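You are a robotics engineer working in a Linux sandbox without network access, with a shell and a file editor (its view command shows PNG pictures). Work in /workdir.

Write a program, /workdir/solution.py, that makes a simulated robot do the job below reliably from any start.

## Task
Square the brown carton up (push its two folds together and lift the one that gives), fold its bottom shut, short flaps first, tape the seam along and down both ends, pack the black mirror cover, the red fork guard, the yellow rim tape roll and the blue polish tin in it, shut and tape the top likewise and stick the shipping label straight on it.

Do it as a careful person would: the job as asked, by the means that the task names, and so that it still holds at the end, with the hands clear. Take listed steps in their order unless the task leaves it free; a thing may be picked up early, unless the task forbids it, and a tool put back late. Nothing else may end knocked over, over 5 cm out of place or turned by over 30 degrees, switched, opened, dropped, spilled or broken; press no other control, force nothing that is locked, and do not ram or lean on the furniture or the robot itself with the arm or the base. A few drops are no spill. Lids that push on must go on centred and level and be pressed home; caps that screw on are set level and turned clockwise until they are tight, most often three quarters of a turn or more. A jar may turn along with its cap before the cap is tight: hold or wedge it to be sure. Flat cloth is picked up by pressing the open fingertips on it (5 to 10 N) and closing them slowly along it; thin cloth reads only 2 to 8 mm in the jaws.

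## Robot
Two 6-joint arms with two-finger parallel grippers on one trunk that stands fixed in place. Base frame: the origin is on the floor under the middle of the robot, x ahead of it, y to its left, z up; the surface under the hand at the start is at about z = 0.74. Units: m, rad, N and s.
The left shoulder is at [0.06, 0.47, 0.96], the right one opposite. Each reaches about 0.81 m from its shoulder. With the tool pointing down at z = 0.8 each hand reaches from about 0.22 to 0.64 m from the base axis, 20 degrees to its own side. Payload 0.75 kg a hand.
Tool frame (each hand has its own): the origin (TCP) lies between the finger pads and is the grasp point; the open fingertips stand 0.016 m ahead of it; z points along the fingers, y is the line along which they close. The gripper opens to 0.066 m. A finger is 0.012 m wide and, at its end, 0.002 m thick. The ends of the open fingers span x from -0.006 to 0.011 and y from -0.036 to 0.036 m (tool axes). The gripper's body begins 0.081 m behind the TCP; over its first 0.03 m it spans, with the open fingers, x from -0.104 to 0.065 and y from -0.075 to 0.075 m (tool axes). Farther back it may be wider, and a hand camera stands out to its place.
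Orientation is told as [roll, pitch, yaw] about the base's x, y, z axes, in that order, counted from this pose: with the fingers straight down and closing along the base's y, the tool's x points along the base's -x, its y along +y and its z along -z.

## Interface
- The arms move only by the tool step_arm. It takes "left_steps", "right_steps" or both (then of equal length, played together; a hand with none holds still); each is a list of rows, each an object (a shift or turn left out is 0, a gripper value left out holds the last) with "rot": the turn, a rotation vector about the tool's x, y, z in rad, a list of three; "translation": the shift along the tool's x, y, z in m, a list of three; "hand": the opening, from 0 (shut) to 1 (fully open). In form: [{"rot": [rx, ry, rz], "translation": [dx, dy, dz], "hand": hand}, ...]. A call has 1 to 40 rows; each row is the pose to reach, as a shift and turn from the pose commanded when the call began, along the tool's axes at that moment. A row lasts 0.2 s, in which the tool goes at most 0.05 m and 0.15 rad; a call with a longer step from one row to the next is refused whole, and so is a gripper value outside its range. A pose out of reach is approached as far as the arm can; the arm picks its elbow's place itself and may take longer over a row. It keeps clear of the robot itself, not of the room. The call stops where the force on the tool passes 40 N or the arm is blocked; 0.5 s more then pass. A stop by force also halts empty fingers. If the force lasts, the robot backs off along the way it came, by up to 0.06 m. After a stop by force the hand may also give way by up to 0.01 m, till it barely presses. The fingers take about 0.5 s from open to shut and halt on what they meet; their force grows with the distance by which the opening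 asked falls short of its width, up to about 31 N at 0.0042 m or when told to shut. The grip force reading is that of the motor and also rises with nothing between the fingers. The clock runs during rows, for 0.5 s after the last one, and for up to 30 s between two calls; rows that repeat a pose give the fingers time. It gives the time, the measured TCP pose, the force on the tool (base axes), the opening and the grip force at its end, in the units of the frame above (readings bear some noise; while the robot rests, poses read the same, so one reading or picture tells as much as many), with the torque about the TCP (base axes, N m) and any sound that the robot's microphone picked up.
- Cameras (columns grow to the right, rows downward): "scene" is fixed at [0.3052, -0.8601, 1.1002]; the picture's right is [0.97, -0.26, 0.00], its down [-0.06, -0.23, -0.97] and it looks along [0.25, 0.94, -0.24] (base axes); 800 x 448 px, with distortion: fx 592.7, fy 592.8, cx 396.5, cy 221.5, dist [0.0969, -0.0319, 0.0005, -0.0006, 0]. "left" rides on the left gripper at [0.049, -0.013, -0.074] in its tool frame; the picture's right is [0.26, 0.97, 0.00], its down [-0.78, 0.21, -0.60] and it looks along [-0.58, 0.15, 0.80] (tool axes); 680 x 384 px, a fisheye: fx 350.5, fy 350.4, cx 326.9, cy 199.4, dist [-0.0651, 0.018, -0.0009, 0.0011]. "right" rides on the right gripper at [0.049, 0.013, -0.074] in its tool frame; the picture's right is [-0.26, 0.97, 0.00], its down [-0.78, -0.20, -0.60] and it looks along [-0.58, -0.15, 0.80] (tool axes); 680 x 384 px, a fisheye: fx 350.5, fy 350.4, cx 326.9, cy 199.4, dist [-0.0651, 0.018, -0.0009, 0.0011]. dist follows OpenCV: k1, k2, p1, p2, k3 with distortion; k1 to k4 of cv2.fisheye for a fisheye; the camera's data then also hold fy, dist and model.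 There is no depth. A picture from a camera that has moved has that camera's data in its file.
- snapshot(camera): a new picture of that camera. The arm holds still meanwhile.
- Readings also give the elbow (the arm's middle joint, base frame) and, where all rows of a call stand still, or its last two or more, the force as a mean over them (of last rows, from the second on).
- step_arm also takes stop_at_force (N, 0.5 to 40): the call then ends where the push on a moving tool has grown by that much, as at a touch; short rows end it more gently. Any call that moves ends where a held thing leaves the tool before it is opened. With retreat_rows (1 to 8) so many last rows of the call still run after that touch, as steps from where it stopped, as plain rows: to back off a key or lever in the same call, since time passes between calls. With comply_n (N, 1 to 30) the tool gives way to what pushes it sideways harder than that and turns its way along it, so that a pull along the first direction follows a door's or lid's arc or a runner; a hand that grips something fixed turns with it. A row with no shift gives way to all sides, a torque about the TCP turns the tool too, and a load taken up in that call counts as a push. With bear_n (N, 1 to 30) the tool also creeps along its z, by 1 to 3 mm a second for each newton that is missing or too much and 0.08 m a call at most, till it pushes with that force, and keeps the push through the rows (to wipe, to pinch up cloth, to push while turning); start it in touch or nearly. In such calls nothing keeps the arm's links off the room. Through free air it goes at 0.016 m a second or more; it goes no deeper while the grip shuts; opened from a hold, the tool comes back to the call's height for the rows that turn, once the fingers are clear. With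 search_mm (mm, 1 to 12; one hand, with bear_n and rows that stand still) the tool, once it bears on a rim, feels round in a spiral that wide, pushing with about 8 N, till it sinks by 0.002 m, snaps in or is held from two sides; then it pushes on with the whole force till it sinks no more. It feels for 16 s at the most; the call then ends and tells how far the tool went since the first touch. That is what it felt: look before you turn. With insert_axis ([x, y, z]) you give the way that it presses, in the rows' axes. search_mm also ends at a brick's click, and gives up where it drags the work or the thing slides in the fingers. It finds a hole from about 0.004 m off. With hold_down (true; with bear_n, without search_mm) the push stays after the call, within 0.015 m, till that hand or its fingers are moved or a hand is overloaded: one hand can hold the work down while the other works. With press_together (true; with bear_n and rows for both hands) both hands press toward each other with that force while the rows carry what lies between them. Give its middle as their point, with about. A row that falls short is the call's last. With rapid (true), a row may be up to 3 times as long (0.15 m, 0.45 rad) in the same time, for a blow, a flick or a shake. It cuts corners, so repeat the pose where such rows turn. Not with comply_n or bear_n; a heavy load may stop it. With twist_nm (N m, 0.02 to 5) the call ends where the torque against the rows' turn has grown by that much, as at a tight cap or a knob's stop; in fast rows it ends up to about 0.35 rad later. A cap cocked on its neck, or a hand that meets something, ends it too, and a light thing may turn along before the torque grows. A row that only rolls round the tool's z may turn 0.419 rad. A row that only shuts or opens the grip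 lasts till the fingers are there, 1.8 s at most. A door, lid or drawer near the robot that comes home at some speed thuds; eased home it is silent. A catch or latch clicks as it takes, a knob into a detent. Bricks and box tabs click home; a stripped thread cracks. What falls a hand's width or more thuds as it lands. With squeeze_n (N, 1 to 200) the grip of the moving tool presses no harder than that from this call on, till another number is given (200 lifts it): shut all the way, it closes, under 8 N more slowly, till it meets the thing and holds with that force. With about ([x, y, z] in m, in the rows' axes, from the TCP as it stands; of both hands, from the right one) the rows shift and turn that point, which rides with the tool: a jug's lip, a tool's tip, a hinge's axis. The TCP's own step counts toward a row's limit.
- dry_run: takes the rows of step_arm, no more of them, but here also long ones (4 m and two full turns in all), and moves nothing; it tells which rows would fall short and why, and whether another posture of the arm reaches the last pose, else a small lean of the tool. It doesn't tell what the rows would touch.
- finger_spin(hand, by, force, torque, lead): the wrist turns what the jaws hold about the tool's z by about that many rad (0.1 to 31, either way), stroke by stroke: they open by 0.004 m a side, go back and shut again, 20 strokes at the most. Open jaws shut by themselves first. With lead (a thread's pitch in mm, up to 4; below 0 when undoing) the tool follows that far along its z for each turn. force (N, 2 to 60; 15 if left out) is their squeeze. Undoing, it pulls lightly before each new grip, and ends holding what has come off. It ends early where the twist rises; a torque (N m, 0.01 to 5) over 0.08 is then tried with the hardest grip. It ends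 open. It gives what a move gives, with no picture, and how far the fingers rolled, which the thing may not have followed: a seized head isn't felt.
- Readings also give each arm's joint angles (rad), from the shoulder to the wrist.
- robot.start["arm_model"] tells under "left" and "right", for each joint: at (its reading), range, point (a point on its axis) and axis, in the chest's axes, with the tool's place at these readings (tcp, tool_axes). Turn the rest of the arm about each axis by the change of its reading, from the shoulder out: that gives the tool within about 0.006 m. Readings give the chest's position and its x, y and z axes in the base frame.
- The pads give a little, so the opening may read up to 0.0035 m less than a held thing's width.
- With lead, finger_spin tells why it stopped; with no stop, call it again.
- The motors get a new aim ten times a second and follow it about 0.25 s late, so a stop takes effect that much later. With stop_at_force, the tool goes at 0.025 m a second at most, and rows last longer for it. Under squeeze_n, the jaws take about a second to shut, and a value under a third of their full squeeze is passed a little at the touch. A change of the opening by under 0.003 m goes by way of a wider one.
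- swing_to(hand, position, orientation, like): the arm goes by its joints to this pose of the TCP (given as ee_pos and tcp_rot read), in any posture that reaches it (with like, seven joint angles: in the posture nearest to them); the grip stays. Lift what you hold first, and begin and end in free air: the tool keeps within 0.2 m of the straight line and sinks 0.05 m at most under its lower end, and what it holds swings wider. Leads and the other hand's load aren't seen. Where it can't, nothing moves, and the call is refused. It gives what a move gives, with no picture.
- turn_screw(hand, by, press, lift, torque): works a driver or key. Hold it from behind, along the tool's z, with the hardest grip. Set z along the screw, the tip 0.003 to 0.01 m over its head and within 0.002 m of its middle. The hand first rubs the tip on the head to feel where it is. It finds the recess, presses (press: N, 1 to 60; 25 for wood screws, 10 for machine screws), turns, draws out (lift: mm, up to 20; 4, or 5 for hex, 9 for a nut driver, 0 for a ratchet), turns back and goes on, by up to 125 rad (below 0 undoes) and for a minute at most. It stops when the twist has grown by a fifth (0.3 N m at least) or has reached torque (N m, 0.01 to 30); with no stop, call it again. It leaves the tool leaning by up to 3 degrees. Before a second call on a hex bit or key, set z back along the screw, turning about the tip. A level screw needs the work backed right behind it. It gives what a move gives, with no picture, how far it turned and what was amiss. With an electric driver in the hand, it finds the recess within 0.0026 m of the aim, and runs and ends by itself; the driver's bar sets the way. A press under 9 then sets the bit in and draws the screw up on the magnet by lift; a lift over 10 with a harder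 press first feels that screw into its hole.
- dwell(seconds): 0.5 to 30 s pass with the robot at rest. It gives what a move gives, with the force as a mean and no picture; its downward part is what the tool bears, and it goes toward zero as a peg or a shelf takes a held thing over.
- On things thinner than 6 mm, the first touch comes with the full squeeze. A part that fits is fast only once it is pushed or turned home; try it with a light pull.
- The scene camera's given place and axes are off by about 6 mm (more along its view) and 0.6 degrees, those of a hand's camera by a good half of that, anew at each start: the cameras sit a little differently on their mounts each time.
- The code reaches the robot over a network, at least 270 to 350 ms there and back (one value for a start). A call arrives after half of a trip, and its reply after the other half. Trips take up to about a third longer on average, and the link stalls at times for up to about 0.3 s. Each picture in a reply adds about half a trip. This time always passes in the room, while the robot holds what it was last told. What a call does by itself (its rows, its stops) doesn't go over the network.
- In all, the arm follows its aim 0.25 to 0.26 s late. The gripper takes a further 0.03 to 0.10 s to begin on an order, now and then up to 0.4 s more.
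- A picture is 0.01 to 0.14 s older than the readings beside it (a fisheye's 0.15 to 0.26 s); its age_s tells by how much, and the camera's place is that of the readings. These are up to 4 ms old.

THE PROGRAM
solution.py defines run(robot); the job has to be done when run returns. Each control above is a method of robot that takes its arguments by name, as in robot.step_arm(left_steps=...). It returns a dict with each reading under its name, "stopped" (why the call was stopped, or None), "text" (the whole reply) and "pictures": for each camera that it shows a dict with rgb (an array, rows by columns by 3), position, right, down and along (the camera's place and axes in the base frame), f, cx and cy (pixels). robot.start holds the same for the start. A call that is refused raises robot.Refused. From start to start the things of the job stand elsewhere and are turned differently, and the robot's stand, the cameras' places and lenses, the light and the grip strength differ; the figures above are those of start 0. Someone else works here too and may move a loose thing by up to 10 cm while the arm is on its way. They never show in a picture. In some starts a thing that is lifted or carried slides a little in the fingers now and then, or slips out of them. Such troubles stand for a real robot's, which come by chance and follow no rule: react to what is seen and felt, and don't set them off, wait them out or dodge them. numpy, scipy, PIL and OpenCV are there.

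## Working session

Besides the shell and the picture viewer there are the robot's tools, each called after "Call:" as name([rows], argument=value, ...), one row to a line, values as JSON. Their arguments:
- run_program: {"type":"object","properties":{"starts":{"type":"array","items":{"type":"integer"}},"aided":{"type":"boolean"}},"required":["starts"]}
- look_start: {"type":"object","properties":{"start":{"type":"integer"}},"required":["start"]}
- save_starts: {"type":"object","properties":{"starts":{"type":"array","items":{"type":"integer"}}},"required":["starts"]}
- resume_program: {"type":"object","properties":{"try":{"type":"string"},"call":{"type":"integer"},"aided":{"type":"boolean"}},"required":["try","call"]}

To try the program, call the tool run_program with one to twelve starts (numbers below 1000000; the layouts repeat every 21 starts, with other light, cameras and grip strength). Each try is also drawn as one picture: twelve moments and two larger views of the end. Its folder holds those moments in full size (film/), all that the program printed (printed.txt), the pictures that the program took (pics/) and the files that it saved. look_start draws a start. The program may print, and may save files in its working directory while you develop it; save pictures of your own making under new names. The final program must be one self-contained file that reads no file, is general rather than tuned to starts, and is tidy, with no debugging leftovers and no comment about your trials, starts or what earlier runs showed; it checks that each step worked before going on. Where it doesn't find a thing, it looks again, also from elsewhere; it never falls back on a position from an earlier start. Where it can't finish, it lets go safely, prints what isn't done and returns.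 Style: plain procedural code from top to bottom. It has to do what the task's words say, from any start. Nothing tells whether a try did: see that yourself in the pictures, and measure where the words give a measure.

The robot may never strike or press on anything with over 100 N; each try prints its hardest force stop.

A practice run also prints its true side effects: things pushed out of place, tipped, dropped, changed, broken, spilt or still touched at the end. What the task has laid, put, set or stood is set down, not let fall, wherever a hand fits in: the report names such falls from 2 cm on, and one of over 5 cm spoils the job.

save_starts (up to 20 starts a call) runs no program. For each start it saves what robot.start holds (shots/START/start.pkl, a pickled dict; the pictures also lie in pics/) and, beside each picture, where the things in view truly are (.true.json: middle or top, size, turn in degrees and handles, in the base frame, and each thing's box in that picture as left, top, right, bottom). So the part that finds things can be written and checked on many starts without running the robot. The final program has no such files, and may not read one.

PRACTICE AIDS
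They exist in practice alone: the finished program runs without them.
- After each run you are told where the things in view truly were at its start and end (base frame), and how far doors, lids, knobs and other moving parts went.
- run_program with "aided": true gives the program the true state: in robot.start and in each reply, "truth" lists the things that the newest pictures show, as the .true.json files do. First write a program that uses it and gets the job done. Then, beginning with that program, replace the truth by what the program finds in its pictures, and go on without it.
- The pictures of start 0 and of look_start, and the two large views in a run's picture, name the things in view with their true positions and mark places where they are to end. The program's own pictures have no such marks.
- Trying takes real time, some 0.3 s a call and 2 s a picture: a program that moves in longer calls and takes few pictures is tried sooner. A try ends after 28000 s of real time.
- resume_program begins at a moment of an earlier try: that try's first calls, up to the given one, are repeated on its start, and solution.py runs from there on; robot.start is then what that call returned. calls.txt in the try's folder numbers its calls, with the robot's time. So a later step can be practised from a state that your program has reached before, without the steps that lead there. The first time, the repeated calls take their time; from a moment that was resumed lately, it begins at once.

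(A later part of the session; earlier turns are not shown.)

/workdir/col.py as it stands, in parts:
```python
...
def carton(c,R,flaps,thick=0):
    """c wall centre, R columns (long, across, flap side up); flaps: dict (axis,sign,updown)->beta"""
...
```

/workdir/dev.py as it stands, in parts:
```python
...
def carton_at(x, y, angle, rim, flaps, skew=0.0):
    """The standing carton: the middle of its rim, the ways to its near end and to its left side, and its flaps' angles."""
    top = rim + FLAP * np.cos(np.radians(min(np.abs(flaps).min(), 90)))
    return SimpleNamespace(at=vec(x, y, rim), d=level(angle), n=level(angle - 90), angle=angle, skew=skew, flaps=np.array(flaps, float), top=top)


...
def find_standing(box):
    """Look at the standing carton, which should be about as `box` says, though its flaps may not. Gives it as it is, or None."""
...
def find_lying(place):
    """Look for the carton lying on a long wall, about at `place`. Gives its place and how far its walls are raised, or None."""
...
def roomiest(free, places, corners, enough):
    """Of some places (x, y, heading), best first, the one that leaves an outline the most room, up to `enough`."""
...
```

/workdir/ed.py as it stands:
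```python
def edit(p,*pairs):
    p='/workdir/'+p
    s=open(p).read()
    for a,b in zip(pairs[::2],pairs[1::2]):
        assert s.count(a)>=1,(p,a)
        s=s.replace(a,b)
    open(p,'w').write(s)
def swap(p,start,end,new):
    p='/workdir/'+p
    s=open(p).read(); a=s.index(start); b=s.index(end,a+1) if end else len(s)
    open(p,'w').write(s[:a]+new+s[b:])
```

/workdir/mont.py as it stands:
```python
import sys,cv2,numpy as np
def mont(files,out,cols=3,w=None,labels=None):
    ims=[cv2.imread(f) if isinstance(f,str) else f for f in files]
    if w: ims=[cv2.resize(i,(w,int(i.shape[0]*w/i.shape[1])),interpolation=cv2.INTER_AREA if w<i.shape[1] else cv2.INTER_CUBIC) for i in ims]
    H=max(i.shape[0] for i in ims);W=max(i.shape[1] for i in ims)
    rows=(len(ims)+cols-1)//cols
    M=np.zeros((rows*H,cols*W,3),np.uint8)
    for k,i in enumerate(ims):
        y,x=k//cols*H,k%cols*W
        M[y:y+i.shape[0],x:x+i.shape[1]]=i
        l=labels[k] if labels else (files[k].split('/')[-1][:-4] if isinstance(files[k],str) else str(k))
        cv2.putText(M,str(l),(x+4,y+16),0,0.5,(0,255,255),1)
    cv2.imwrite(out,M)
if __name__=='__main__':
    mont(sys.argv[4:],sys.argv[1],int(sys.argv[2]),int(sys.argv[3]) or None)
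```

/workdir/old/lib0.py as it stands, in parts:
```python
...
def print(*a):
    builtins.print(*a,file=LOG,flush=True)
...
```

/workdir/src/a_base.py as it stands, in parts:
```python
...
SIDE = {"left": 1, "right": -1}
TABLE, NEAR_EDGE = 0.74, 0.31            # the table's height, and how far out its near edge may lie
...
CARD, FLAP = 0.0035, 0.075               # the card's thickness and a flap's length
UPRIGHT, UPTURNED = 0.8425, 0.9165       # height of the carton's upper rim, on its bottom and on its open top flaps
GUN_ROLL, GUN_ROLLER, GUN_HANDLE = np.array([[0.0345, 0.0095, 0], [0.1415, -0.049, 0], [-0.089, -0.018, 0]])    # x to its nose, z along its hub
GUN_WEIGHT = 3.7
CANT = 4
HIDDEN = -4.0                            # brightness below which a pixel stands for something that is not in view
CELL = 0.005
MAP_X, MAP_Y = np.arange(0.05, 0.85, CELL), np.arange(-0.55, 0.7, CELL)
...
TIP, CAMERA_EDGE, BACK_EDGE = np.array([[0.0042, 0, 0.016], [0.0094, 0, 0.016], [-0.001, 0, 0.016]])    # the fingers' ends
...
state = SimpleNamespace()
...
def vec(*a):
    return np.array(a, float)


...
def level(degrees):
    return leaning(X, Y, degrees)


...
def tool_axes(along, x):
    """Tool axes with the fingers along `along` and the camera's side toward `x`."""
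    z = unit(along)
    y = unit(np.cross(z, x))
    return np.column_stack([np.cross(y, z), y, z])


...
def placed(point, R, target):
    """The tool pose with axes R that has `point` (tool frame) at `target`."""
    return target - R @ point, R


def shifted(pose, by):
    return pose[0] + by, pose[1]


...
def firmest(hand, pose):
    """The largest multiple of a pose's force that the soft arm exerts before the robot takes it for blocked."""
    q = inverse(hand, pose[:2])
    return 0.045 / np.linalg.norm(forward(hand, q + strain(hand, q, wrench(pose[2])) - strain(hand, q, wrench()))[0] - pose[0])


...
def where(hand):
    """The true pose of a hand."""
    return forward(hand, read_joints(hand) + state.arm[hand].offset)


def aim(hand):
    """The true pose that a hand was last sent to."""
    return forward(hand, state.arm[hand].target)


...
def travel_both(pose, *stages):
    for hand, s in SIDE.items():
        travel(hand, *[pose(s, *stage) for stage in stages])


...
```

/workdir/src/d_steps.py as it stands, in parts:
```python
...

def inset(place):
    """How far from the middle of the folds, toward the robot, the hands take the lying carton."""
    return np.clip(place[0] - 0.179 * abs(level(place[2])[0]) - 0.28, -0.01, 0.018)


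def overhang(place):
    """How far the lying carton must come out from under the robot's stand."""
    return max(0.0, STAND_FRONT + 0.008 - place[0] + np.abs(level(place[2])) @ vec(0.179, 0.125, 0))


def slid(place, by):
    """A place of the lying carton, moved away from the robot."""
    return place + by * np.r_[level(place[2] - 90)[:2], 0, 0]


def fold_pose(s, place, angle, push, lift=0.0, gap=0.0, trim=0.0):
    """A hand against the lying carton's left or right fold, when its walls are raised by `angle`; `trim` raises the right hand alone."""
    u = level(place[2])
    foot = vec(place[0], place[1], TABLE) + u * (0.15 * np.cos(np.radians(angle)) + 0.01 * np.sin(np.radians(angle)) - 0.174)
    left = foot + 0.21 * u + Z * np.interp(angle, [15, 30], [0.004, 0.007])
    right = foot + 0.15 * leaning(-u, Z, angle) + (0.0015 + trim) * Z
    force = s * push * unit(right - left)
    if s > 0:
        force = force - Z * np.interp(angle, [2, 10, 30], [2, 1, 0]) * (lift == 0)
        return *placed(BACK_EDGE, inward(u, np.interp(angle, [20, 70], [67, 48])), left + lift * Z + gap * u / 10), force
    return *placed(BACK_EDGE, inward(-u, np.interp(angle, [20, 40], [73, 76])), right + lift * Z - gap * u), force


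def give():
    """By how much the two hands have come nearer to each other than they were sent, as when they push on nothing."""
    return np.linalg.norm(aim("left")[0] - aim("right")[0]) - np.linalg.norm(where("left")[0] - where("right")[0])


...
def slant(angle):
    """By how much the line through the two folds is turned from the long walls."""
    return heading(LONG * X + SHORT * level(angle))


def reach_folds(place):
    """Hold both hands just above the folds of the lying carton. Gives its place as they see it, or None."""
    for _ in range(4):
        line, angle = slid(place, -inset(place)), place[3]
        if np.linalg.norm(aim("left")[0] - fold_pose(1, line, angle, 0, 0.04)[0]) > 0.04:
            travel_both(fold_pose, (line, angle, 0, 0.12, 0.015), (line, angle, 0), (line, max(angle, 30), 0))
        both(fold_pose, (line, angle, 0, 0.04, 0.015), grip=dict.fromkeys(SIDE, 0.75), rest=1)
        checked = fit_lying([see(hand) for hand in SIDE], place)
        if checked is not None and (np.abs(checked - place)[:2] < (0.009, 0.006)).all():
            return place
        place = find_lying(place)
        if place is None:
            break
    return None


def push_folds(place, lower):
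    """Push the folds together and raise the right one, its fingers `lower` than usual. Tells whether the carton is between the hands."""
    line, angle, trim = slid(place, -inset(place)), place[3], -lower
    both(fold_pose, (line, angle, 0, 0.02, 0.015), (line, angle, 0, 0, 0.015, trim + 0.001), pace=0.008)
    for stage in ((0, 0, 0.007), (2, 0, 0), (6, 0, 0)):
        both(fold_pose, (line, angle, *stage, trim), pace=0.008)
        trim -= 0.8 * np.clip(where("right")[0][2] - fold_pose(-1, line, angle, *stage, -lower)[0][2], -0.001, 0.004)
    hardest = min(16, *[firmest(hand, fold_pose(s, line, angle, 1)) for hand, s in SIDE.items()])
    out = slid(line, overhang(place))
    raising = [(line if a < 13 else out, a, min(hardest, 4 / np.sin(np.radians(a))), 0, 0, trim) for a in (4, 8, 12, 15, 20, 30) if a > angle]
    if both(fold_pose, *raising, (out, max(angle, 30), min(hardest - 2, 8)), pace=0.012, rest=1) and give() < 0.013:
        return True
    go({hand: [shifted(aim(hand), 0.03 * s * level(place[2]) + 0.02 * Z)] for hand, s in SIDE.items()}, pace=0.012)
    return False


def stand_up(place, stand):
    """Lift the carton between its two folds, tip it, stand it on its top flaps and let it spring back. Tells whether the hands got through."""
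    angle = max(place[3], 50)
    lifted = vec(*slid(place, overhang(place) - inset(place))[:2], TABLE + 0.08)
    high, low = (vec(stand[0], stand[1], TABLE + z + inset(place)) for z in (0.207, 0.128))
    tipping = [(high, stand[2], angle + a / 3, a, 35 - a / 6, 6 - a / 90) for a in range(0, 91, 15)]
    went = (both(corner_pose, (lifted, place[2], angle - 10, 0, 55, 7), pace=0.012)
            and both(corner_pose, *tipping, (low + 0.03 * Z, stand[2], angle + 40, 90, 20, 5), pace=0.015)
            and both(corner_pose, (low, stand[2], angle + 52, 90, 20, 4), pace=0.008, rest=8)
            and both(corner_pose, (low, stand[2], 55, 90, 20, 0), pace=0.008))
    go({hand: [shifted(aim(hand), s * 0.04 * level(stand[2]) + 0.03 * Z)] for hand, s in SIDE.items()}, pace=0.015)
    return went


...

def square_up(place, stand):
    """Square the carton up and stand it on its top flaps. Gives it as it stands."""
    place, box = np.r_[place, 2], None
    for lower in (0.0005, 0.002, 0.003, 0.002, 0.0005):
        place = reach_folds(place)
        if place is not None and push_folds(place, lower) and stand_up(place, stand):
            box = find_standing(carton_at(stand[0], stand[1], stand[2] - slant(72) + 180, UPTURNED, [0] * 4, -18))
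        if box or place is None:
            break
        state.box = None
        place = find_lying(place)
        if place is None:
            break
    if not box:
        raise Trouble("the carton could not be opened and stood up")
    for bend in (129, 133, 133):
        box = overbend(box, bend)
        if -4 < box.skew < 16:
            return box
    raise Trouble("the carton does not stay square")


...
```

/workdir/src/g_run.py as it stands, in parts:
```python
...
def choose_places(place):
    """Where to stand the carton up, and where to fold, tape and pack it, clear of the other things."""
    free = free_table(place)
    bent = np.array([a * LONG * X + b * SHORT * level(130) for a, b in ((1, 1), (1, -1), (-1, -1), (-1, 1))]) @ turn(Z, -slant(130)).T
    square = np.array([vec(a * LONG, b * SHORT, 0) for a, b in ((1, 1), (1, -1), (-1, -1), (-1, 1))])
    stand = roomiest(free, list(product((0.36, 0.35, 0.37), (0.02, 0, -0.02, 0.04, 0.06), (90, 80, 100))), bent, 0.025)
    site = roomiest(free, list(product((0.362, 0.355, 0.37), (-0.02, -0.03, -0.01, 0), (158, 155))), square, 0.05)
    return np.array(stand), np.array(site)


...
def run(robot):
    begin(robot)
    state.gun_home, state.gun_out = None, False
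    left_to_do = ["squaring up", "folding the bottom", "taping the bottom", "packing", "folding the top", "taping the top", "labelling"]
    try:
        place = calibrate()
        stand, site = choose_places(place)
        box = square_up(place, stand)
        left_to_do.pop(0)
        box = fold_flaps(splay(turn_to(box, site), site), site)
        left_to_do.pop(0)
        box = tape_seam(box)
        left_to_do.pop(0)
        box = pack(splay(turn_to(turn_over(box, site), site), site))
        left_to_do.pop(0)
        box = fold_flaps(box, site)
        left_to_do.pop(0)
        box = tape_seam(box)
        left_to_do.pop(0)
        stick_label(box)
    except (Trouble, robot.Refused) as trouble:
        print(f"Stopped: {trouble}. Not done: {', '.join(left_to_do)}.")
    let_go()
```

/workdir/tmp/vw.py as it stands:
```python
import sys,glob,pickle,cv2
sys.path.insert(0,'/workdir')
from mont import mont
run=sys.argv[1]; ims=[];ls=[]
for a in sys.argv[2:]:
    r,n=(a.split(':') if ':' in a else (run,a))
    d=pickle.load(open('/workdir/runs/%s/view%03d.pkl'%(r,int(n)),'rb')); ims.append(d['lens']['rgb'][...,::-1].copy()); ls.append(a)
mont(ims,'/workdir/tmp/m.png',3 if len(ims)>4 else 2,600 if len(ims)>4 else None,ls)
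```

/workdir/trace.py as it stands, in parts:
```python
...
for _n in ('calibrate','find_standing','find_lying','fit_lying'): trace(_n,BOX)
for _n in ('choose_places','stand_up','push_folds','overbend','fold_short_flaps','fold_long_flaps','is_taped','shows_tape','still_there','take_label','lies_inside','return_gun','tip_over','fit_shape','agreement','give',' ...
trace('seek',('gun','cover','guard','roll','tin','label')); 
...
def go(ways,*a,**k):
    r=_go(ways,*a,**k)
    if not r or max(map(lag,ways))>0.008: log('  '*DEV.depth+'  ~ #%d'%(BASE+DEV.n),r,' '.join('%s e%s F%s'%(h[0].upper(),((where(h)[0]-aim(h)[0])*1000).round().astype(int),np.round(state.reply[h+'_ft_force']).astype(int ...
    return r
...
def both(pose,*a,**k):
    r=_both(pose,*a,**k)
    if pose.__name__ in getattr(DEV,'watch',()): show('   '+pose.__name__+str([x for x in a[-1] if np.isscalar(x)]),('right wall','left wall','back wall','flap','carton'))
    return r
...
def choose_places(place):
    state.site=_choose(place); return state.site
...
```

```bash
cd /workdir; ./fl 071_start17 28 106 190 | cut -c1-190 | head -50
```

```text
 ~ #29 True R e[-1 -2 -9] F[4 6 0]
 < #35 fit_arms = [ 0.404 0.045 105.856]
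< #35 calibrate = [ 0.404 0.045 105.856] | carton [0.382 0.117 0.742] y-75.0 t0, LBF 0, LTF 0, LW 2
< #35 choose_places = ([ 0.36 0.02 90. ], [ 0.362 -0.02 158. ])
> #35 t65 square_up
 < #40 agreement = 0.880
 < #40 fit_lying = [ 0.404 0.044 105.848 2.078] | BBF 0, BW 178, carton [0.382 0.117 0.742] y-75.0 t0, LBF 0, LTF 0, LW 2, RBF 0, RTF 0, RW 2
 ~ #41 True L e[-3 1 0] F[-6 5 11] R e[-4 14 27] F[-21 -11 32]
 !! #42 ['stopped in row 2 (right hand): the force on the tool passed its limit at 40 N (the readings are from after the stop); the commanded pose is now the measured one']
 ~ #42 False L e[0 0 0] F[ 1 -1 0] R e[0 0 0] F[ 6 4 -2]
 ~ #43 True L e[ 0 -2 3] F[-2 2 1] R e[ 4 10 23] F[-5 -4 7]
 ~ #44 True L e[ 1 -9 5] F[-1 1 -2] R e[-4 19 18] F[-2 -2 2]
 ~ #45 True L e[ 3 -14 11] F[ 1 -2 1] R e[-17 22 9] F[ 0 0 -2]
 < #45 give = 0.039
 ~ #46 True L e[ 1 -1 3] F[ 2 -2 -4] R e[ 2 -1 10] F[ 6 4 -2]
 < #46 push_folds = False
 ~ #49 True R e[ 1 -2 9] F[ 2 1 -3]
 < #53 agreement = 0.982
 < #53 fit_lying = [ 0.405 0.045 105.566 2.304] | BBF 0, BW 178, carton [0.382 0.117 0.742] y-75.0 t0, FBF 0, LBF 0, LTF 0, LW 2, RBF 0, RW 2
 < #53 find_lying = [ 0.405 0.045 105.566 2. ] | BBF 0, BW 178, carton [0.382 0.117 0.742] y-75.0 t0, FBF 0, LBF 0, LTF 0, LW 2, RBF 0, RW 2
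 < #58 agreement = 0.888
 < #58 fit_lying = [ 0.404 0.045 105.55 2.027] | BBF 0, BW 178, carton [0.382 0.117 0.742] y-75.0 t0, LBF 0, LTF 0, LW 2, RBF 0, RTF 0, RW 2
 !! #59 ['stopped in row 6 (right hand): the force on the tool passed its limit at 47 N (the readings are from after the stop); the commanded pose is now the measured one']
 ~ #59 False L e[0 0 0] F[ 1 0 -4] R e[0 0 0] F[-4 -2 5]
 ~ #60 True L e[ 4 -1 7] F[-3 2 2] R e[ 6 16 22] F[-9 -2 14]
 ~ #61 True L e[ 5 -5 8] F[-3 3 1] R e[ 8 16 21] F[-5 -2 9]
 ~ #62 True L e[ 3 -9 10] F[-1 2 -2] R e[-1 21 15] F[-2 -3 3]
 ~ #63 True L e[ 3 -16 15] F[ 0 -1 0] R e[-16 27 6] F[-1 0 -3]
 < #63 give = 0.047
 < #64 push_folds = False
 ~ #65 True L e[ 4 -3 8] F[-1 0 -4]
 < #71 agreement = 0.987
 < #71 fit_lying = [ 0.405 0.048 102.787 2.438] | BBF 0, BW 178, carton [0.386 0.12 0.742] y-77.0 t0, FBF 0, LBF 0, LTF 0, LW 2, RBF 0, RW 2
 < #71 find_lying = [ 0.405 0.048 102.787 2. ] | BBF 0, BW 178, carton [0.386 0.12 0.742] y-77.0 t0, FBF 0, LBF 0, LTF 0, LW 2, RBF 0, RW 2
 < #76 agreement = 0.917
 < #76 fit_lying = [ 0.404 0.047 103.119 2.111] | BBF 0, BW 178, carton [0.386 0.12 0.742] y-77.0 t0, LBF 0, LTF 0, LW 2, RBF 0, RTF 0, RW 2
 ~ #77 True L e[-1 2 0] F[-6 5 16] R e[ 0 5 19] F[-15 -6 23]
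 ~ #81 True L e[3 5 0] F[ 0 10 0] R e[ 3 -10 -7] F[ 2 -12 -2]
 < #81 give = -0.013
 < #81 push_folds = True
 ~ #82 True L e[ 4 10 -7] F[ 1 13 -5] R e[ 9 -15 -6] F[ 4 -15 2]
#82 corner_pose[(102.78714482698098), 40, 0, 55, 7] L e[ 4 10 -7] F[ 1 13 -5] w50 R e[ 9 -15 -6] F[ 4 -15 2] w50 | BBF 0, BW 177, carton [0.397, 0.118, 0.812] y-78 t1, FBF 0, LBF 0, LTF 0, L
 ~ #83 True L e[-7 -7 2] F[-3 1 2] R e[-6 7 0] F[-3 -2 3]
#83 corner_pose[(90.0), 90, 90, 20, 5] L e[-7 -7 2] F[-3 1 2] w50 R e[-6 7 0] F[-3 -2 3] w50 | BTF 1, BW 159, carton [0.49, 0.136, 0.797] y-99 t180, FBF 0, FTF 0, LTF 0, LW 20, RBF 0, RTF 0,
#84 corner_pose[(90.0), 102, 90, 20, 4] L e[-5 -5 0] F[-3 1 2] w50 R e[-5 5 -1] F[-4 -3 2] w50 | BTF 1, BW 159, carton [0.49, 0.136, 0.797] y-99 t180, FBF 0, FTF 0, LTF 0, LW 20, RBF 0, RTF 
#85 corner_pose[(90.0), 55, 90, 20, 0] L e[-2 0 -3] F[ 3 -1 -4] w50 R e[-1 0 -3] F[ 5 2 -5] w50 | BTF 1, BW 159, carton [0.49, 0.136, 0.797] y-99 t180, FTF 0, LTF 0, LW 20, RBF 0, RTF 0, RW 
 < #86 stand_up = True
 < #95 agreement = 0.091
 < #95 agreement = 0.310
 < #100 agreement = 0.101
```

```bash
cd /workdir; ./fl 071_start20 28 125 170 | head -60; echo; ./fl 071_start10 28 84 150 | head -30
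```

```text
 < #35 fit_arms = [ 0.436 -0.013 105.062]
< #35 calibrate = [ 0.436 -0.013 105.062] | BBF 0, carton [0.412 0.068 0.742] y-74.0 t0, LW 2, RBF 0
< #35 choose_places = ([ 0.36 0.02 90. ], [ 0.362 -0.02 158. ])
> #35 t62 square_up
 < #40 agreement = 0.751
 < #40 fit_lying = [ 0.438 -0.013 105.247 1.916] | BW 178, carton [0.412 0.068 0.742] y-74.0 t0, LBF 0, LTF 0, LW 2, RBF 0, RTF 0, RW 2
 ~ #41 True L e[-2 1 0] F[-1 4 10] R e[ 4 8 18] F[-6 -3 20]
 ~ #42 True L e[-2 2 0] F[-8 7 11] R e[ 9 6 15] F[-7 -4 16]
 ~ #44 True L e[ 0 -4 1] F[-2 5 -1] R e[3 4 8] F[-2 -9 9]
 ~ #45 True L e[ -2 -14 7] F[0 0 2] R e[-19 26 -5] F[ 0 0 -4]
 < #45 give = 0.044
 < #46 push_folds = False
 < #53 agreement = 0.924
 < #53 fit_lying = [ 0.437 -0.026 103.539 2.172] | BBF 0, BW 178, carton [0.414 0.056 0.742] y-75.0 t0, FBF 0, LBF 0, LTF 0, LW 2, RBF 0, RW 2
 < #53 find_lying = [ 0.437 -0.026 103.539 2. ] | BBF 0, BW 178, carton [0.414 0.056 0.742] y-75.0 t0, FBF 0, LBF 0, LTF 0, LW 2, RBF 0, RW 2
 < #58 agreement = 0.736
 < #58 fit_lying = [ 0.438 -0.025 104.028 1.988] | BBF 0, BW 178, carton [0.414 0.056 0.742] y-75.0 t0, LBF 0, LTF 0, LW 2, RBF 0, RW 2
 ~ #59 True L e[-2 4 0] F[-7 7 15] R e[ 4 5 24] F[-18 -9 31]
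 !! #60 ['stopped in row 2 (right hand): the force on the tool passed its limit at 41 N (the readings are from after the stop); the commanded pose is now the measured one
 ~ #60 False L e[0 0 0] F[-2 1 5] R e[0 0 0] F[-4 -4 7]
 !! #61 ['stopped in row 5 (right hand): the force on the tool passed its limit at 41 N (the readings are from after the stop); the commanded pose is now the measured one
 ~ #61 False L e[0 0 0] F[ 2 -1 -1] R e[0 0 0] F[-3 -1 6]
 !! #62 ['stopped in row 6 (right hand): the force on the tool passed its limit at 40 N (the readings are from after the stop); the commanded pose is now the measured one
 ~ #62 False L e[0 0 0] F[-1 1 0] R e[0 0 0] F[ 2 2 -2]
 ~ #63 True L e[ 2 -17 16] F[ 0 -1 2] R e[-15 25 7] F[ 0 0 -2]
 < #63 give = 0.046
 < #64 push_folds = False
 ~ #65 True L e[ 2 -1 8] F[ 0 0 -3]
 < #71 agreement = 0.931
 < #71 fit_lying = [ 0.437 -0.025 103.545 2.191] | BBF 0, BW 178, carton [0.414 0.056 0.742] y-75.0 t0, FBF 0, LBF 0, LTF 0, LW 2, RBF 0, RW 2
 < #71 find_lying = [ 0.437 -0.025 103.545 2. ] | BBF 0, BW 178, carton [0.414 0.056 0.742] y-75.0 t0, FBF 0, LBF 0, LTF 0, LW 2, RBF 0, RW 2
 < #76 agreement = 0.729
 < #76 fit_lying = [ 0.438 -0.025 103.961 1.993] | BBF 0, BW 178, carton [0.414 0.056 0.742] y-75.0 t0, LBF 0, LTF 0, LW 2, RBF 0, RW 2
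 !! #77 ['stopped in row 6 (right hand): the force on the tool passed its limit at 50 N (the readings are from after the stop); the commanded pose is now the measured one
 ~ #77 False L e[0 0 0] F[ 2 -2 -3] R e[0 0 0] F[-6 -3 7]
 !! #78 ['stopped in row 5 (right hand): the force on the tool passed its limit at 42 N (the readings are from after the stop); the commanded pose is now the measured one
 ~ #78 False L e[0 0 0] F[-1 0 0] R e[0 0 0] F[ 3 2 -1]
 ~ #79 True L e[ 5 -5 7] F[0 0 2] R e[ 2 5 13] F[-4 -2 2]
 ~ #80 True L e[ 3 -7 6] F[-2 5 0] R e[ 1 12 16] F[-4 -6 4]
 ~ #81 True L e[ 1 -18 16] F[ 1 -1 2] R e[-12 22 8] F[-1 0 -4]
 < #81 give = 0.043
 < #82 push_folds = False
 < #89 agreement = 0.959
 < #89 fit_lying = [ 0.437 -0.019 100.534 2.385] | BBF 0, BW 178, carton [0.417 0.062 0.742] y-78.0 t0, FBF 0, LBF 0, LTF 0, LW 2, RBF 0, RW 2
 < #89 find_lying = [ 0.437 -0.019 100.534 2. ] | BBF 0, BW 178, carton [0.417 0.062 0.742] y-78.0 t0, FBF 0, LBF 0, LTF 0, LW 2, RBF 0, RW 2
 < #94 agreement = 0.781
 < #94 fit_lying = [ 0.437 -0.021 101.069 2.215] | BBF 0, BW 178, carton [0.417 0.062 0.742] y-78.0 t0, LBF 0, LTF 0, LW 2, RBF 0, RW 2
 ~ #99 True L e[ 2 5 -2] F[-2 11 0] R e[ 2 -10 -6] F[ 2 -13 -2]
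 < #99 give = -0.013
 < #99 push_folds = True
 ~ #100 True L e[ 4 11 -9] F[ 2 13 -5] R e[ 6 -15 -3] F[ 3 -15 2]
#100 corner_pose[(100.53432189441398), 40, 0, 55, 7] L e[ 4 11 -9] F[ 2 13 -5] w50 R e[ 6 -15 -3] F[ 3 -15 2] w50 | BBF 0, BW 178, carton [0.423, 0.06, 0.811] y-78 t1, FB
 ~ #101 True L e[-5 -7 -1] F[-3 2 3] R e[-7 6 -1] F[-3 -2 2]
#101 corner_pose[(90.0), 90, 90, 20, 5] L e[-5 -7 -1] F[-3 2 3] w50 R e[-7 6 -1] F[-3 -2 2] w50 | BBF 0, BW 144, carton [0.364, 0.05, 0.866] y-72 t90, FBF 1, LBF 0, LTF 0
#102 corner_pose[(90.0), 102, 90, 20, 4] L e[-2 -5 0] F[-2 2 1] w50 R e[-5 5 1] F[-4 -1 2] w50 | BW 144, carton [0.362, 0.045, 0.866] y-70 t90, FBF 1, FTF 0, LBF 0, LTF 0
#103 corner_pose[(90.0), 55, 90, 20, 0] L e[-2 -1 -4] F[ 4 0 -4] w50 R e[-1 -1 -3] F[ 4 1 -3] w50 | BBF 0, BW 145, carton [0.362, 0.045, 0.866] y-70 t90, FBF 1, LBF 0, LT
 < #104 stand_up = True
 < #113 agreement = 0.369
 < #113 agreement = 0.037
 < #118 agreement = 0.620

 < #35 fit_arms = [ 0.281 0.015 88.573]
< #35 calibrate = [ 0.281 0.015 88.573] | carton [0.28 0.09 0.742] y-92.0 t0, LTF 0, LW 2
< #35 choose_places = ([ 0.36 0.02 90. ], [ 0.362 -0.02 158. ])
> #35 t62 square_up
 < #40 agreement = 0.905
 < #40 fit_lying = [ 0.284 0.016 89.658 1.67 ] | BTF 0, BW 178, carton [0.28 0.09 0.742] y-92.0 t0, LBF 0, LTF 0, LW 2, RBF 0, RTF 0, RW 2
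 ~ #45 True L e[ -6 -11 4] F[0 0 2] R e[-5 10 0] F[-2 -2 0]
 < #45 give = 0.022
 < #46 push_folds = False
 < #53 agreement = 0.992
 < #53 fit_lying = [ 0.305 0.001 87.715 1.742] | BBF 0, BTF 0, BW 178, carton [0.304 0.074 0.742] y-93.0 t0, FBF 0, FTF 0, LBF 0, LTF 0, LW 2
 < #53 find_lying = [ 0.305 0.001 87.715 2. ] | BBF 0, BTF 0, BW 178, carton [0.304 0.074 0.742] y-93.0 t0, FBF 0, FTF 0, LBF 0, LTF 0, LW 2
 < #58 agreement = 0.922
 < #58 fit_lying = [ 0.304 -0.001 87.275 2.166] | BW 178, carton [0.304 0.074 0.742] y-93.0 t0, FBF 0, LBF 0, LTF 0, LW 2, RBF 0, RTF 0, RW 2
 ~ #63 True L e[ -6 -11 3] F[ 1 -1 2] R e[-4 10 2] F[ 0 -1 -3]
 < #63 give = 0.021
 < #64 push_folds = False
 < #71 agreement = 0.992
 < #71 fit_lying = [ 0.311 -0.013 87.453 1.488] | BBF 0, BTF 0, BW 178, carton [0.31 0.06 0.742] y-93.0 t0, FBF 0, LBF 0, LTF 0, LW 2, RBF 0
 < #71 find_lying = [ 0.311 -0.013 87.453 2. ] | BBF 0, BTF 0, BW 178, carton [0.31 0.06 0.742] y-93.0 t0, FBF 0, LBF 0, LTF 0, LW 2, RBF 0
 < #76 agreement = 0.897
 < #76 fit_lying = [ 0.308 -0.015 86.985 2.241] | BW 178, carton [0.31 0.06 0.742] y-93.0 t0, FBF 0, LBF 0, LTF 0, LW 2, RBF 0, RTF 0, RW 2
 < #81 give = -0.003
 < #81 push_folds = True
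#82 corner_pose[(87.45262746006149), 40, 0, 55, 7] L e[-2 -5 0] F[ 4 1 -3] w50 R e[0 6 2] F[-1 -4 3] w50 | BBF 0, BW 126, carton [0.312, 0.05, 0.78] y
#83 corner_pose[(90.0), 90, 90, 20, 5] L e[-3 -5 -2] F[-5 4 1] w50 R e[-5 3 -2] F[-4 -4 1] w50 | BBF 0, BW 82, carton [0.287, 0.058, 0.895] y-128 t90,
#84 corner_pose[(90.0), 102, 90, 20, 4] L e[-3 -3 0] F[-3 3 3] w50 R e[-5 3 1] F[-3 -3 2] w50 | BBF 0, BW 71, carton [0.283, 0.05, 0.866] y-131 t90, F
```

```bash
cd /workdir; python3 tmp/vw.py 071_start17 39 40 52 071_start20:39 071_start20:40 071_start20:53; ls runs/071_start17/film; sed -n 38,46p runs/071_start17/calls.txt | cut -c1-200
```

```text
00_0s.png
01_21s.png
02_35s.png
03_58s.png
04_77s.png
05_95s.png
06_108s.png
07_128s.png
08_153s.png
09_180s.png
10_201s.png
11_229s.png
38 73.2 s step_arm
39 73.6 s snapshot
40 74.2 s snapshot
41 76.7 s step_arm
42 77.9 s step_arm
43 79.7 s step_arm
44 81.0 s step_arm
45 84.3 s step_arm
46 86.2 s step_arm
```

View /workdir/tmp/m.png

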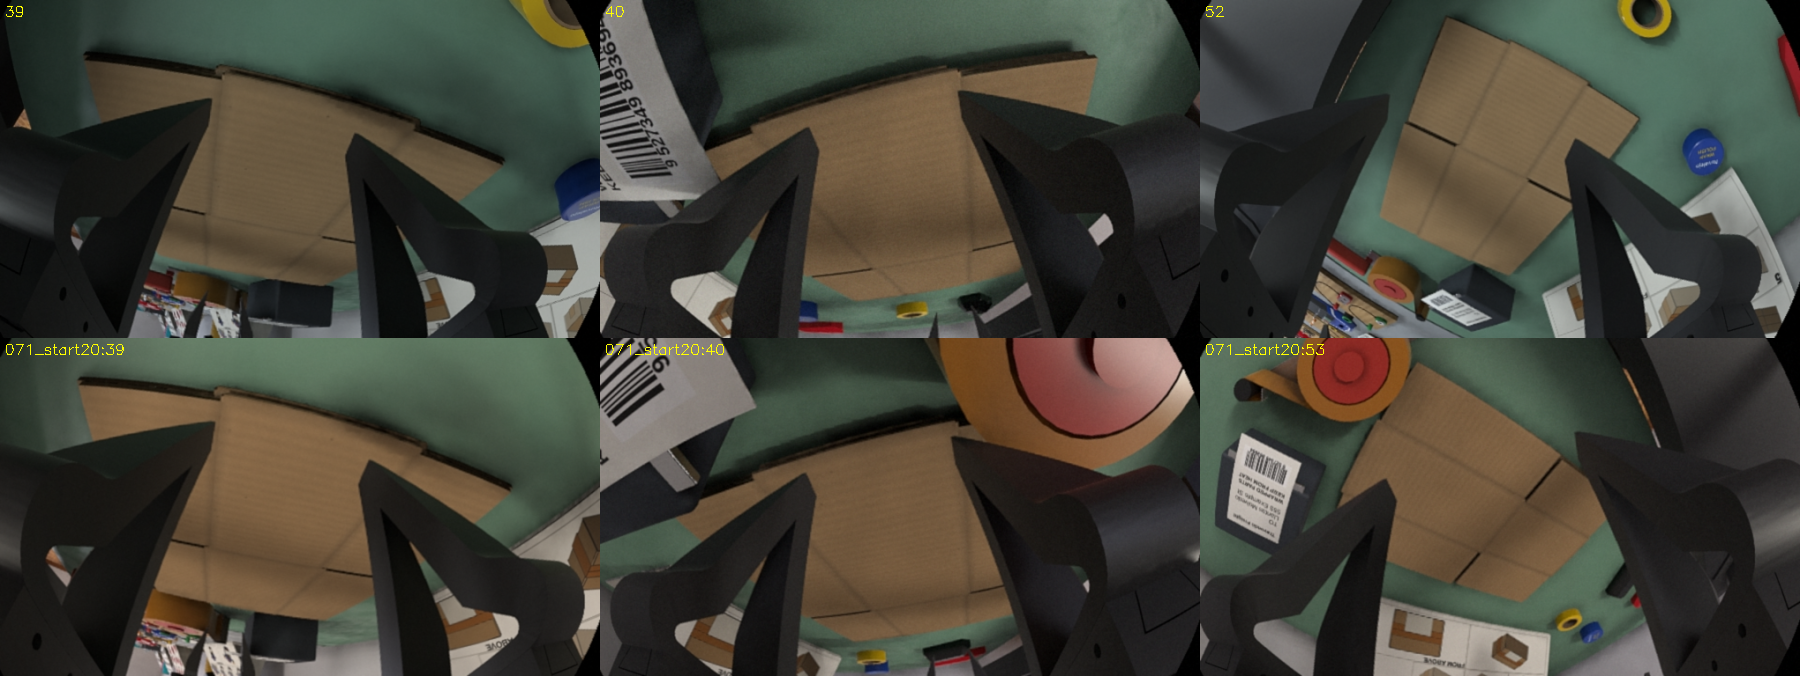

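View /workdir/runs/071_start20/film.png

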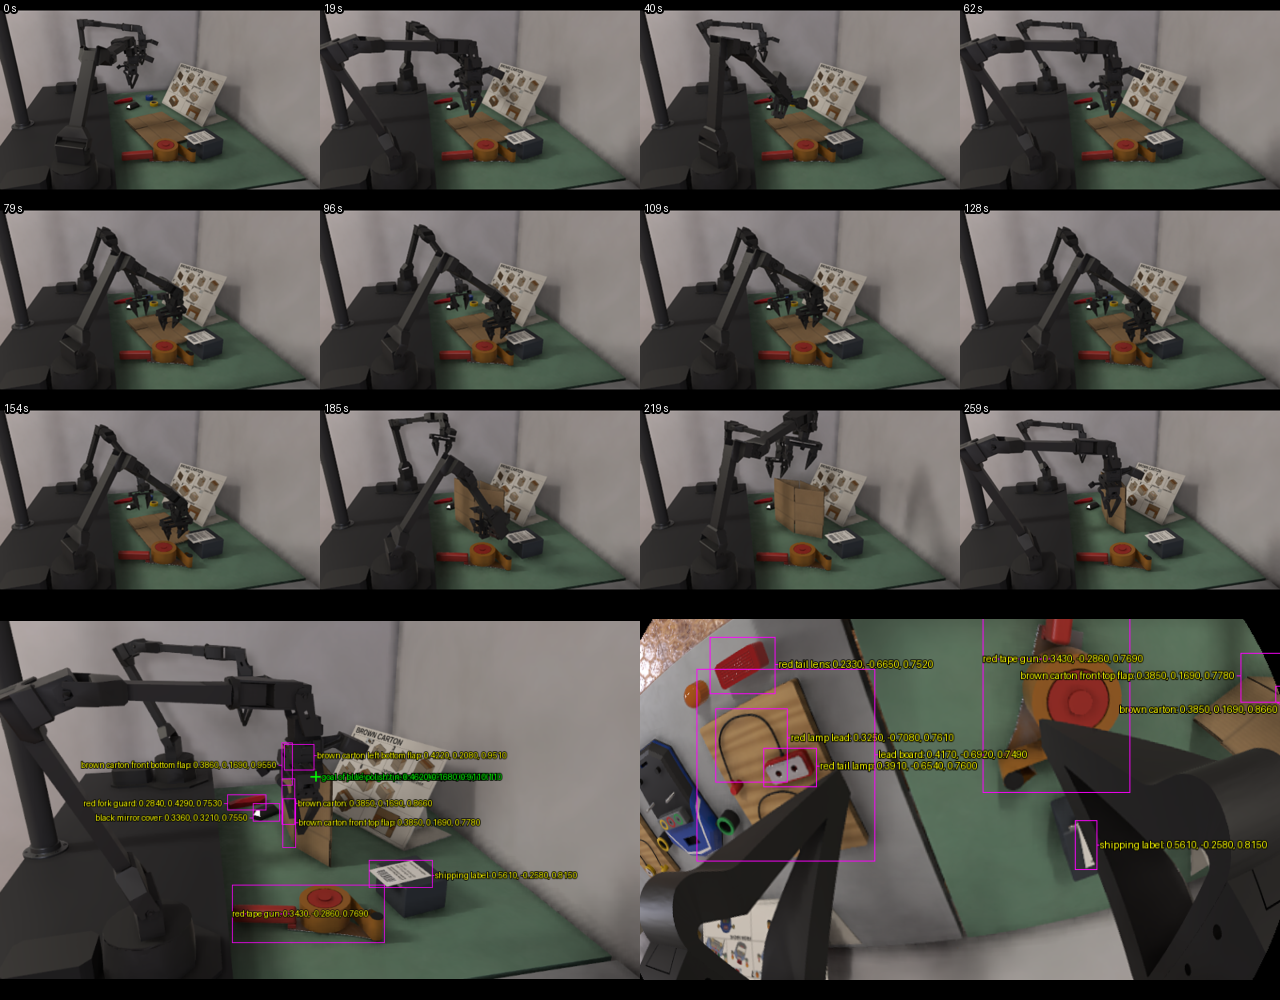

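```bash
cd /workdir; for d in runs/063* runs/064* runs/071*; do echo -n "${d:5} $(grep -m1 'calibrate =' $d/log.txt | sed 's/.*= \(\[[^]]*\]\).*/\1/') "; grep 'give =' $d/log.txt | sed 's/.*= //' | tr '\n' ' '; grep -m1 'corner_pose' $d/log.txt | grep -o 'BW [0-9]*' | tr '\n' ' '; echo; done; python3 - <<'P'
import json,glob,numpy as np
seen={}
for f in sorted(glob.glob('/workdir/shots/*/pics/*.true.json')):
    s=int(f.split('/')[3])
    d=json.load(open(f)); d=d if isinstance(d,list) else d.get('things',d)
    for t in d:
        if t['name'] in('label feeder','red tape gun','shipping label','brown carton'): seen.setdefault(s,{})[t['name']]=(t['centre'][:2],t['yaw'],t['size'])
print(seen[min(seen)])
for s in sorted(seen): print(s,{k.split()[-1]:v[:2] for k,v in seen[s].items() if k!='shipping label'})
P
```

```text
063_start0 [  0.451   0.061 109.72 ] -0.014  BW 124 
063_start1 [ 0.424  0.06  71.917] -0.001  BW 126 
063_start10 [ 0.281  0.015 88.496] 0.021  
063_start2 [  0.465  -0.    101.283] -0.004  BW 125 
063_start3 [ 0.381  0.074 90.746] -0.002  BW 127 
063_start5 [ 0.315  0.018 89.221] -0.000  BW 126 
063_start6 [ 0.449  0.034 92.776] -0.002  BW 127 
063_start9 [ 0.47   0.044 78.436] -0.005  BW 127 
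064_start1 [ 0.424  0.06  71.875] -0.002  BW 126 
064_start10 [ 0.28   0.015 88.46 ] 0.024  0.022  -0.002  BW 126 
064_start14 [  0.397   0.038 119.45 ] -0.003  BW 125 
064_start18 [ 0.363  0.033 64.164] 0.000  BW 127 
064_start2 [  0.465  -0.    101.248] -0.003  BW 125 
064_start7 [ 0.379 -0.008 86.567] -0.003  BW 125 
064_start8 [ 0.453 -0.018 55.921] -0.015  BW 128 
064_start9 [ 0.47   0.045 78.489] -0.005  BW 127 
071_start10 [ 0.281  0.015 88.573] 0.022  0.021  -0.003  BW 126 
071_start11 [ 0.302  0.104 90.976] -0.003  BW 127 
071_start12 [ 0.427  0.015 88.899] -0.003  BW 127 
071_start13 [ 0.366  0.058 94.997] -0.004  BW 125 
071_start15 [ 0.321  0.042 93.559] -0.001  BW 126 
071_start16 [ 0.348  0.021 86.194] -0.003  BW 126 
071_start17 [  0.404   0.045 105.856] 0.039  0.047  -0.013  BW 177 
071_start18 [ 0.363  0.033 64.123] 0.000  BW 127 
071_start19 [ 0.46   0.052 97.189] -0.003  BW 126 
071_start20 [  0.436  -0.013 105.062] 0.044  0.046  0.043  -0.013  BW 178 
071_start5 [ 0.315  0.018 89.218] -0.001  BW 126 
071_start9 [ 0.47   0.044 78.484] -0.005  BW 127 
{'brown carton': ([0.426, 0.128], -71.0, [0.21, 0.101, 0.004]), 'shipping label': ([0.725, -0.276], -78.0, [0.076, 0.114, 0.0])}
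0 {'carton': ([0.426, 0.128], -71.0)}
1 {}
2 {'carton': ([0.448, 0.077], -78.0)}
3 {'carton': ([0.38, 0.145], -90.0)}
4 {'carton': ([0.43, 0.095], -90.0)}
5 {'carton': ([0.314, 0.093], -91.0)}
6 {'carton': ([0.447, 0.105], -88.0)}
7 {'carton': ([0.384, 0.068], -93.0)}
8 {}
9 {'gun': ([0.382, -0.307], 25.0)}
10 {'carton': ([0.28, 0.09], -92.0), 'gun': ([0.356, -0.287], 7.0)}
11 {'carton': ([0.299, 0.18], -89.0), 'gun': ([0.376, -0.252], 6.0)}
12 {'carton': ([0.431, 0.087], -92.0)}
13 {'carton': ([0.361, 0.133], -85.0)}
14 {'carton': ([0.359, 0.102], -61.0)}
15 {'carton': ([0.314, 0.118], -87.0), 'feeder': ([0.576, -0.216], -97.0)}
16 {'carton': ([0.353, 0.094], -95.0), 'gun': ([0.409, -0.289], 18.0)}
17 {'carton': ([0.382, 0.117], -75.0)}
18 {'carton': ([0.399, 0.101], -116.0), 'gun': ([0.422, -0.297], 1.0)}
19 {'carton': ([0.451, 0.124], -84.0), 'gun': ([0.426, -0.22], 10.0)}
```

```bash
cd /workdir; cp -r src old/src_071; python3 - <<'P'
from ed import *
swap('src/d_steps.py','def inset(place):','def fold_pose(','''def press_pose(s, place, lift, push=0.0):
    """A shut hand upright on the left or right half of the flat carton."""
    u = level(place[2])
    return *placed(TIP, tool_axes(-Z, np.cross(Z, u)), vec(place[0], place[1], TABLE + 2 * CARD + lift) + s * 0.11 * u), -push * Z


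def slide_flat(place, goal):
    """Slide the flat carton under the fingertips to where both hands have room at its folds. Gives its place, or None."""
    for _ in range(3):
        if place is None or place[3] > 10 or (np.abs(place[:3] - goal) < (0.02, 0.02, 7)).all():
            break
        travel_both(press_pose, (place, 0.1), (place, 0), (goal, 0))
        both(press_pose, (place, 0.06), grip=dict.fromkeys(SIDE, 0))
        if both(press_pose, (place, 0.01), (place, 0, 6), pace=0.012):
            both(press_pose, *[(place[:3] + t * (goal - place[:3]), 0, 6) for t in (0.25, 0.5, 0.75, 1)], pace=0.008, rest=2)
        go({hand: [shifted(aim(hand), z * Z) for z in (0.01, 0.08)] for hand in SIDE}, pace=0.015)
        place = find_lying(goal)
    return place


def grip_line(place):
    """The place of the lying carton, moved to where the hands take it: a little nearer than the middle of its folds."""
    return place - INSET * np.r_[level(place[2] - 90)[:2], 0, 0]


''')
edit('src/d_steps.py','line, angle = slid(place, -inset(place)), place[3]','line, angle = grip_line(place), place[3]')
swap('src/d_steps.py','def push_folds(','def stand_up(','''def push_folds(place, lower):
    """Push the folds together and raise the right one, its fingers `lower` than usual.

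    Gives 0 where the carton is open between the hands, 1 where the fingers rode over the fold and -1 where it stayed flat."""
    line, angle, trim = grip_line(place), place[3], -lower
    went = both(fold_pose, (line, angle, 0, 0.02, 0.015), (line, angle, 0, 0, 0.015, trim + 0.001), pace=0.008)
    for stage in ((0, 0, 0.007), (2, 0, 0), (6, 0, 0)):
        went = went and both(fold_pose, (line, angle, *stage, trim), pace=0.008)
        trim -= 0.8 * np.clip(where("right")[0][2] - fold_pose(-1, line, angle, *stage, -lower)[0][2], -0.001, 0.004)
    hardest = min(16, *[firmest(hand, fold_pose(s, line, angle, 1)) for hand, s in SIDE.items()])
    raising = [(line, a, min(hardest, 4 / np.sin(np.radians(a))), 0, 0, trim) for a in (4, 8, 12, 15, 20, 30) if a > angle]
    went = went and both(fold_pose, *raising, (line, max(angle, 30), min(hardest - 2, 8)), pace=0.012, rest=1)
    missed = 1 if went and give() > 0.013 else 0 if went and give() > -0.009 else -1
    if missed < 0 and went:
        both(fold_pose, (line, 15, 6), (line, angle, 4), pace=0.012)
    if missed:
        go({hand: [shifted(aim(hand), 0.02 * s * level(place[2]) + 0.04 * Z)] for hand, s in SIDE.items()}, pace=0.012)
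    return missed


''')
edit('src/d_steps.py','vec(*slid(place, overhang(place) - inset(place))[:2], TABLE + 0.08)','vec(*grip_line(place)[:2], TABLE + 0.08)','TABLE + z + inset(place))','TABLE + z + INSET)',
'''def square_up(place, stand):''','''def square_up(place, flat, stand):''',
'''    place, box = np.r_[place, 2], None
    for lower in (0.0005, 0.002, 0.003, 0.002, 0.0005):
        place = reach_folds(place)
        if place is not None and push_folds(place, lower) and stand_up(place, stand):
            box = find_standing(carton_at(stand[0], stand[1], stand[2] - slant(72) + 180, UPTURNED, [0] * 4, -18))
        if box or place is None:
            break
        state.box = None
        place = find_lying(place)
        if place is None:
            break
''','''    place, box, lower = np.r_[place, 2], None, 0.0005
    for _ in range(6):
        place = reach_folds(slide_flat(place, flat))
        if place is None:
            break
        missed = push_folds(place, lower)
        if not missed and stand_up(place, stand):
            box = find_standing(carton_at(stand[0], stand[1], stand[2] - slant(72) + 180, UPTURNED, [0] * 4, -18))
        if box:
            break
        state.box, lower = None, np.clip(lower + 0.0013 * missed, -0.002, 0.0035)
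        place = find_lying(place)
''','''    for _ in range(4):
        line, angle = grip_line(place), place[3]
''','''    for _ in range(4):
        if place is None:
            break
        line, angle = grip_line(place), place[3]
''','''        place = find_lying(place)
        if place is None:
            break
    return None
''','''        place = find_lying(place)
    return None
''')
edit('src/a_base.py','GUN_WEIGHT = 3.7\nCANT = 4\n','''GUN_WEIGHT = 3.7
CANT = 4                                 # degrees by which the gun leans against its seat in the hand while it pulls down an end
INSET = 0.018                            # how far from the middle of its folds the hands take the flat carton
''')
edit('src/g_run.py','"""Where to stand the carton up, and where to fold, tape and pack it, clear of the other things."""','"""Where to open the carton, where to stand it up, and where to fold, tape and pack it, clear of the other things."""',
'''    bent = np.array(''','''    with_hands = np.array([vec(x, y, 0) for x, y in ((0.179, 0.125), (0.2, 0), (0.179, -0.125), (-0.179, -0.125), (-0.22, -0.04), (-0.22, 0.07), (-0.179, 0.125))])
    bent = np.array(''',
'''    stand = roomiest(''','''    flat = roomiest(free, list(product((0.37, 0.355, 0.34, 0.385, 0.4), (0.04, 0.02, 0, 0.06, 0.08), (90, 82, 98))), with_hands, 0.02)
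    stand = roomiest(''','return np.array(stand), np.array(site)','return np.array(flat), np.array(stand), np.array(site)',
'stand, site = choose_places(place)','flat, stand, site = choose_places(place)','square_up(place, stand)','square_up(place, flat, stand)')
edit('trace.py',"'choose_places','stand_up'","'choose_places','slide_flat','stand_up'")
P
grep -n "STAND_FRONT\|overhang\|slid(\|inset(" src/*.py | cut -c1-140; ./mk; ./fl 071_start12 378 429 230 | head -30; ./fl 071_start12 236 252 200
```

```text
src/a_base.py:12:STAND_FRONT, STAND_TOP = 0.177, 0.833    # the plate that carries the arms and overhangs the table
src/b_vision.py:47:        stand = on_level(view, np.c_[columns.ravel(), rows.ravel()], STAND_TOP)[:, 0] < STAND_FRONT
 < #380 shows_tape = True
 < #380 shows_tape = True
 < #380 is_taped = True
< #380 tape_seam = box([ 0.365 -0.035] a157.0 sk1.6 fl[81 89 85 84])
> #380 t0 stick_label
 < #387 seek = patch([ 0.661 -0.242] h32.9 115x78) | cover [ 0.316 -0.021 0.762] y-122.0 t0, tin [ 0.361 -0.063 0.779] y-170.0 t4, feeder [ 0.679 -0.236 0.777] y-58.0 t0, guard [ 0.427 -0.066 0.76 ] y63.0 t0, gun [ 0.404 -0.317 0.
 < #393 take_label = True
 !! #394 ['right hand out of reach, approached as far as the arm can: row 5 (row 5: joint 6 at its end (1 is at the shoulder); short by 0.01 m and 0.035 rad)']
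 ~ #394 False R e[0 0 0] F[ 4 2 -1]
 < #397 agreement = 0.441
 ~ #403 True R e[ 1 1 -12] F[ 2 0 -2]
 ~ #418 True R e[-1 0 -9] F[ 1 0 -2]
> #425 t0 let_go
< #429 let_go = None
 < #240 seek = patch([0.464 0.394] h70.5 134x41) | cover [ 0.328 -0.009 0.762] y-117.0 t0, tin [0.316 0.319 0.754] y-177.0 t0, guard [0.467 0.389 0.753] y66.0 t0, gun [ 0.403 -0.317 0.769] y10.0 t0, l
 < #243 still_there = True
 < #250 lies_inside = False
```

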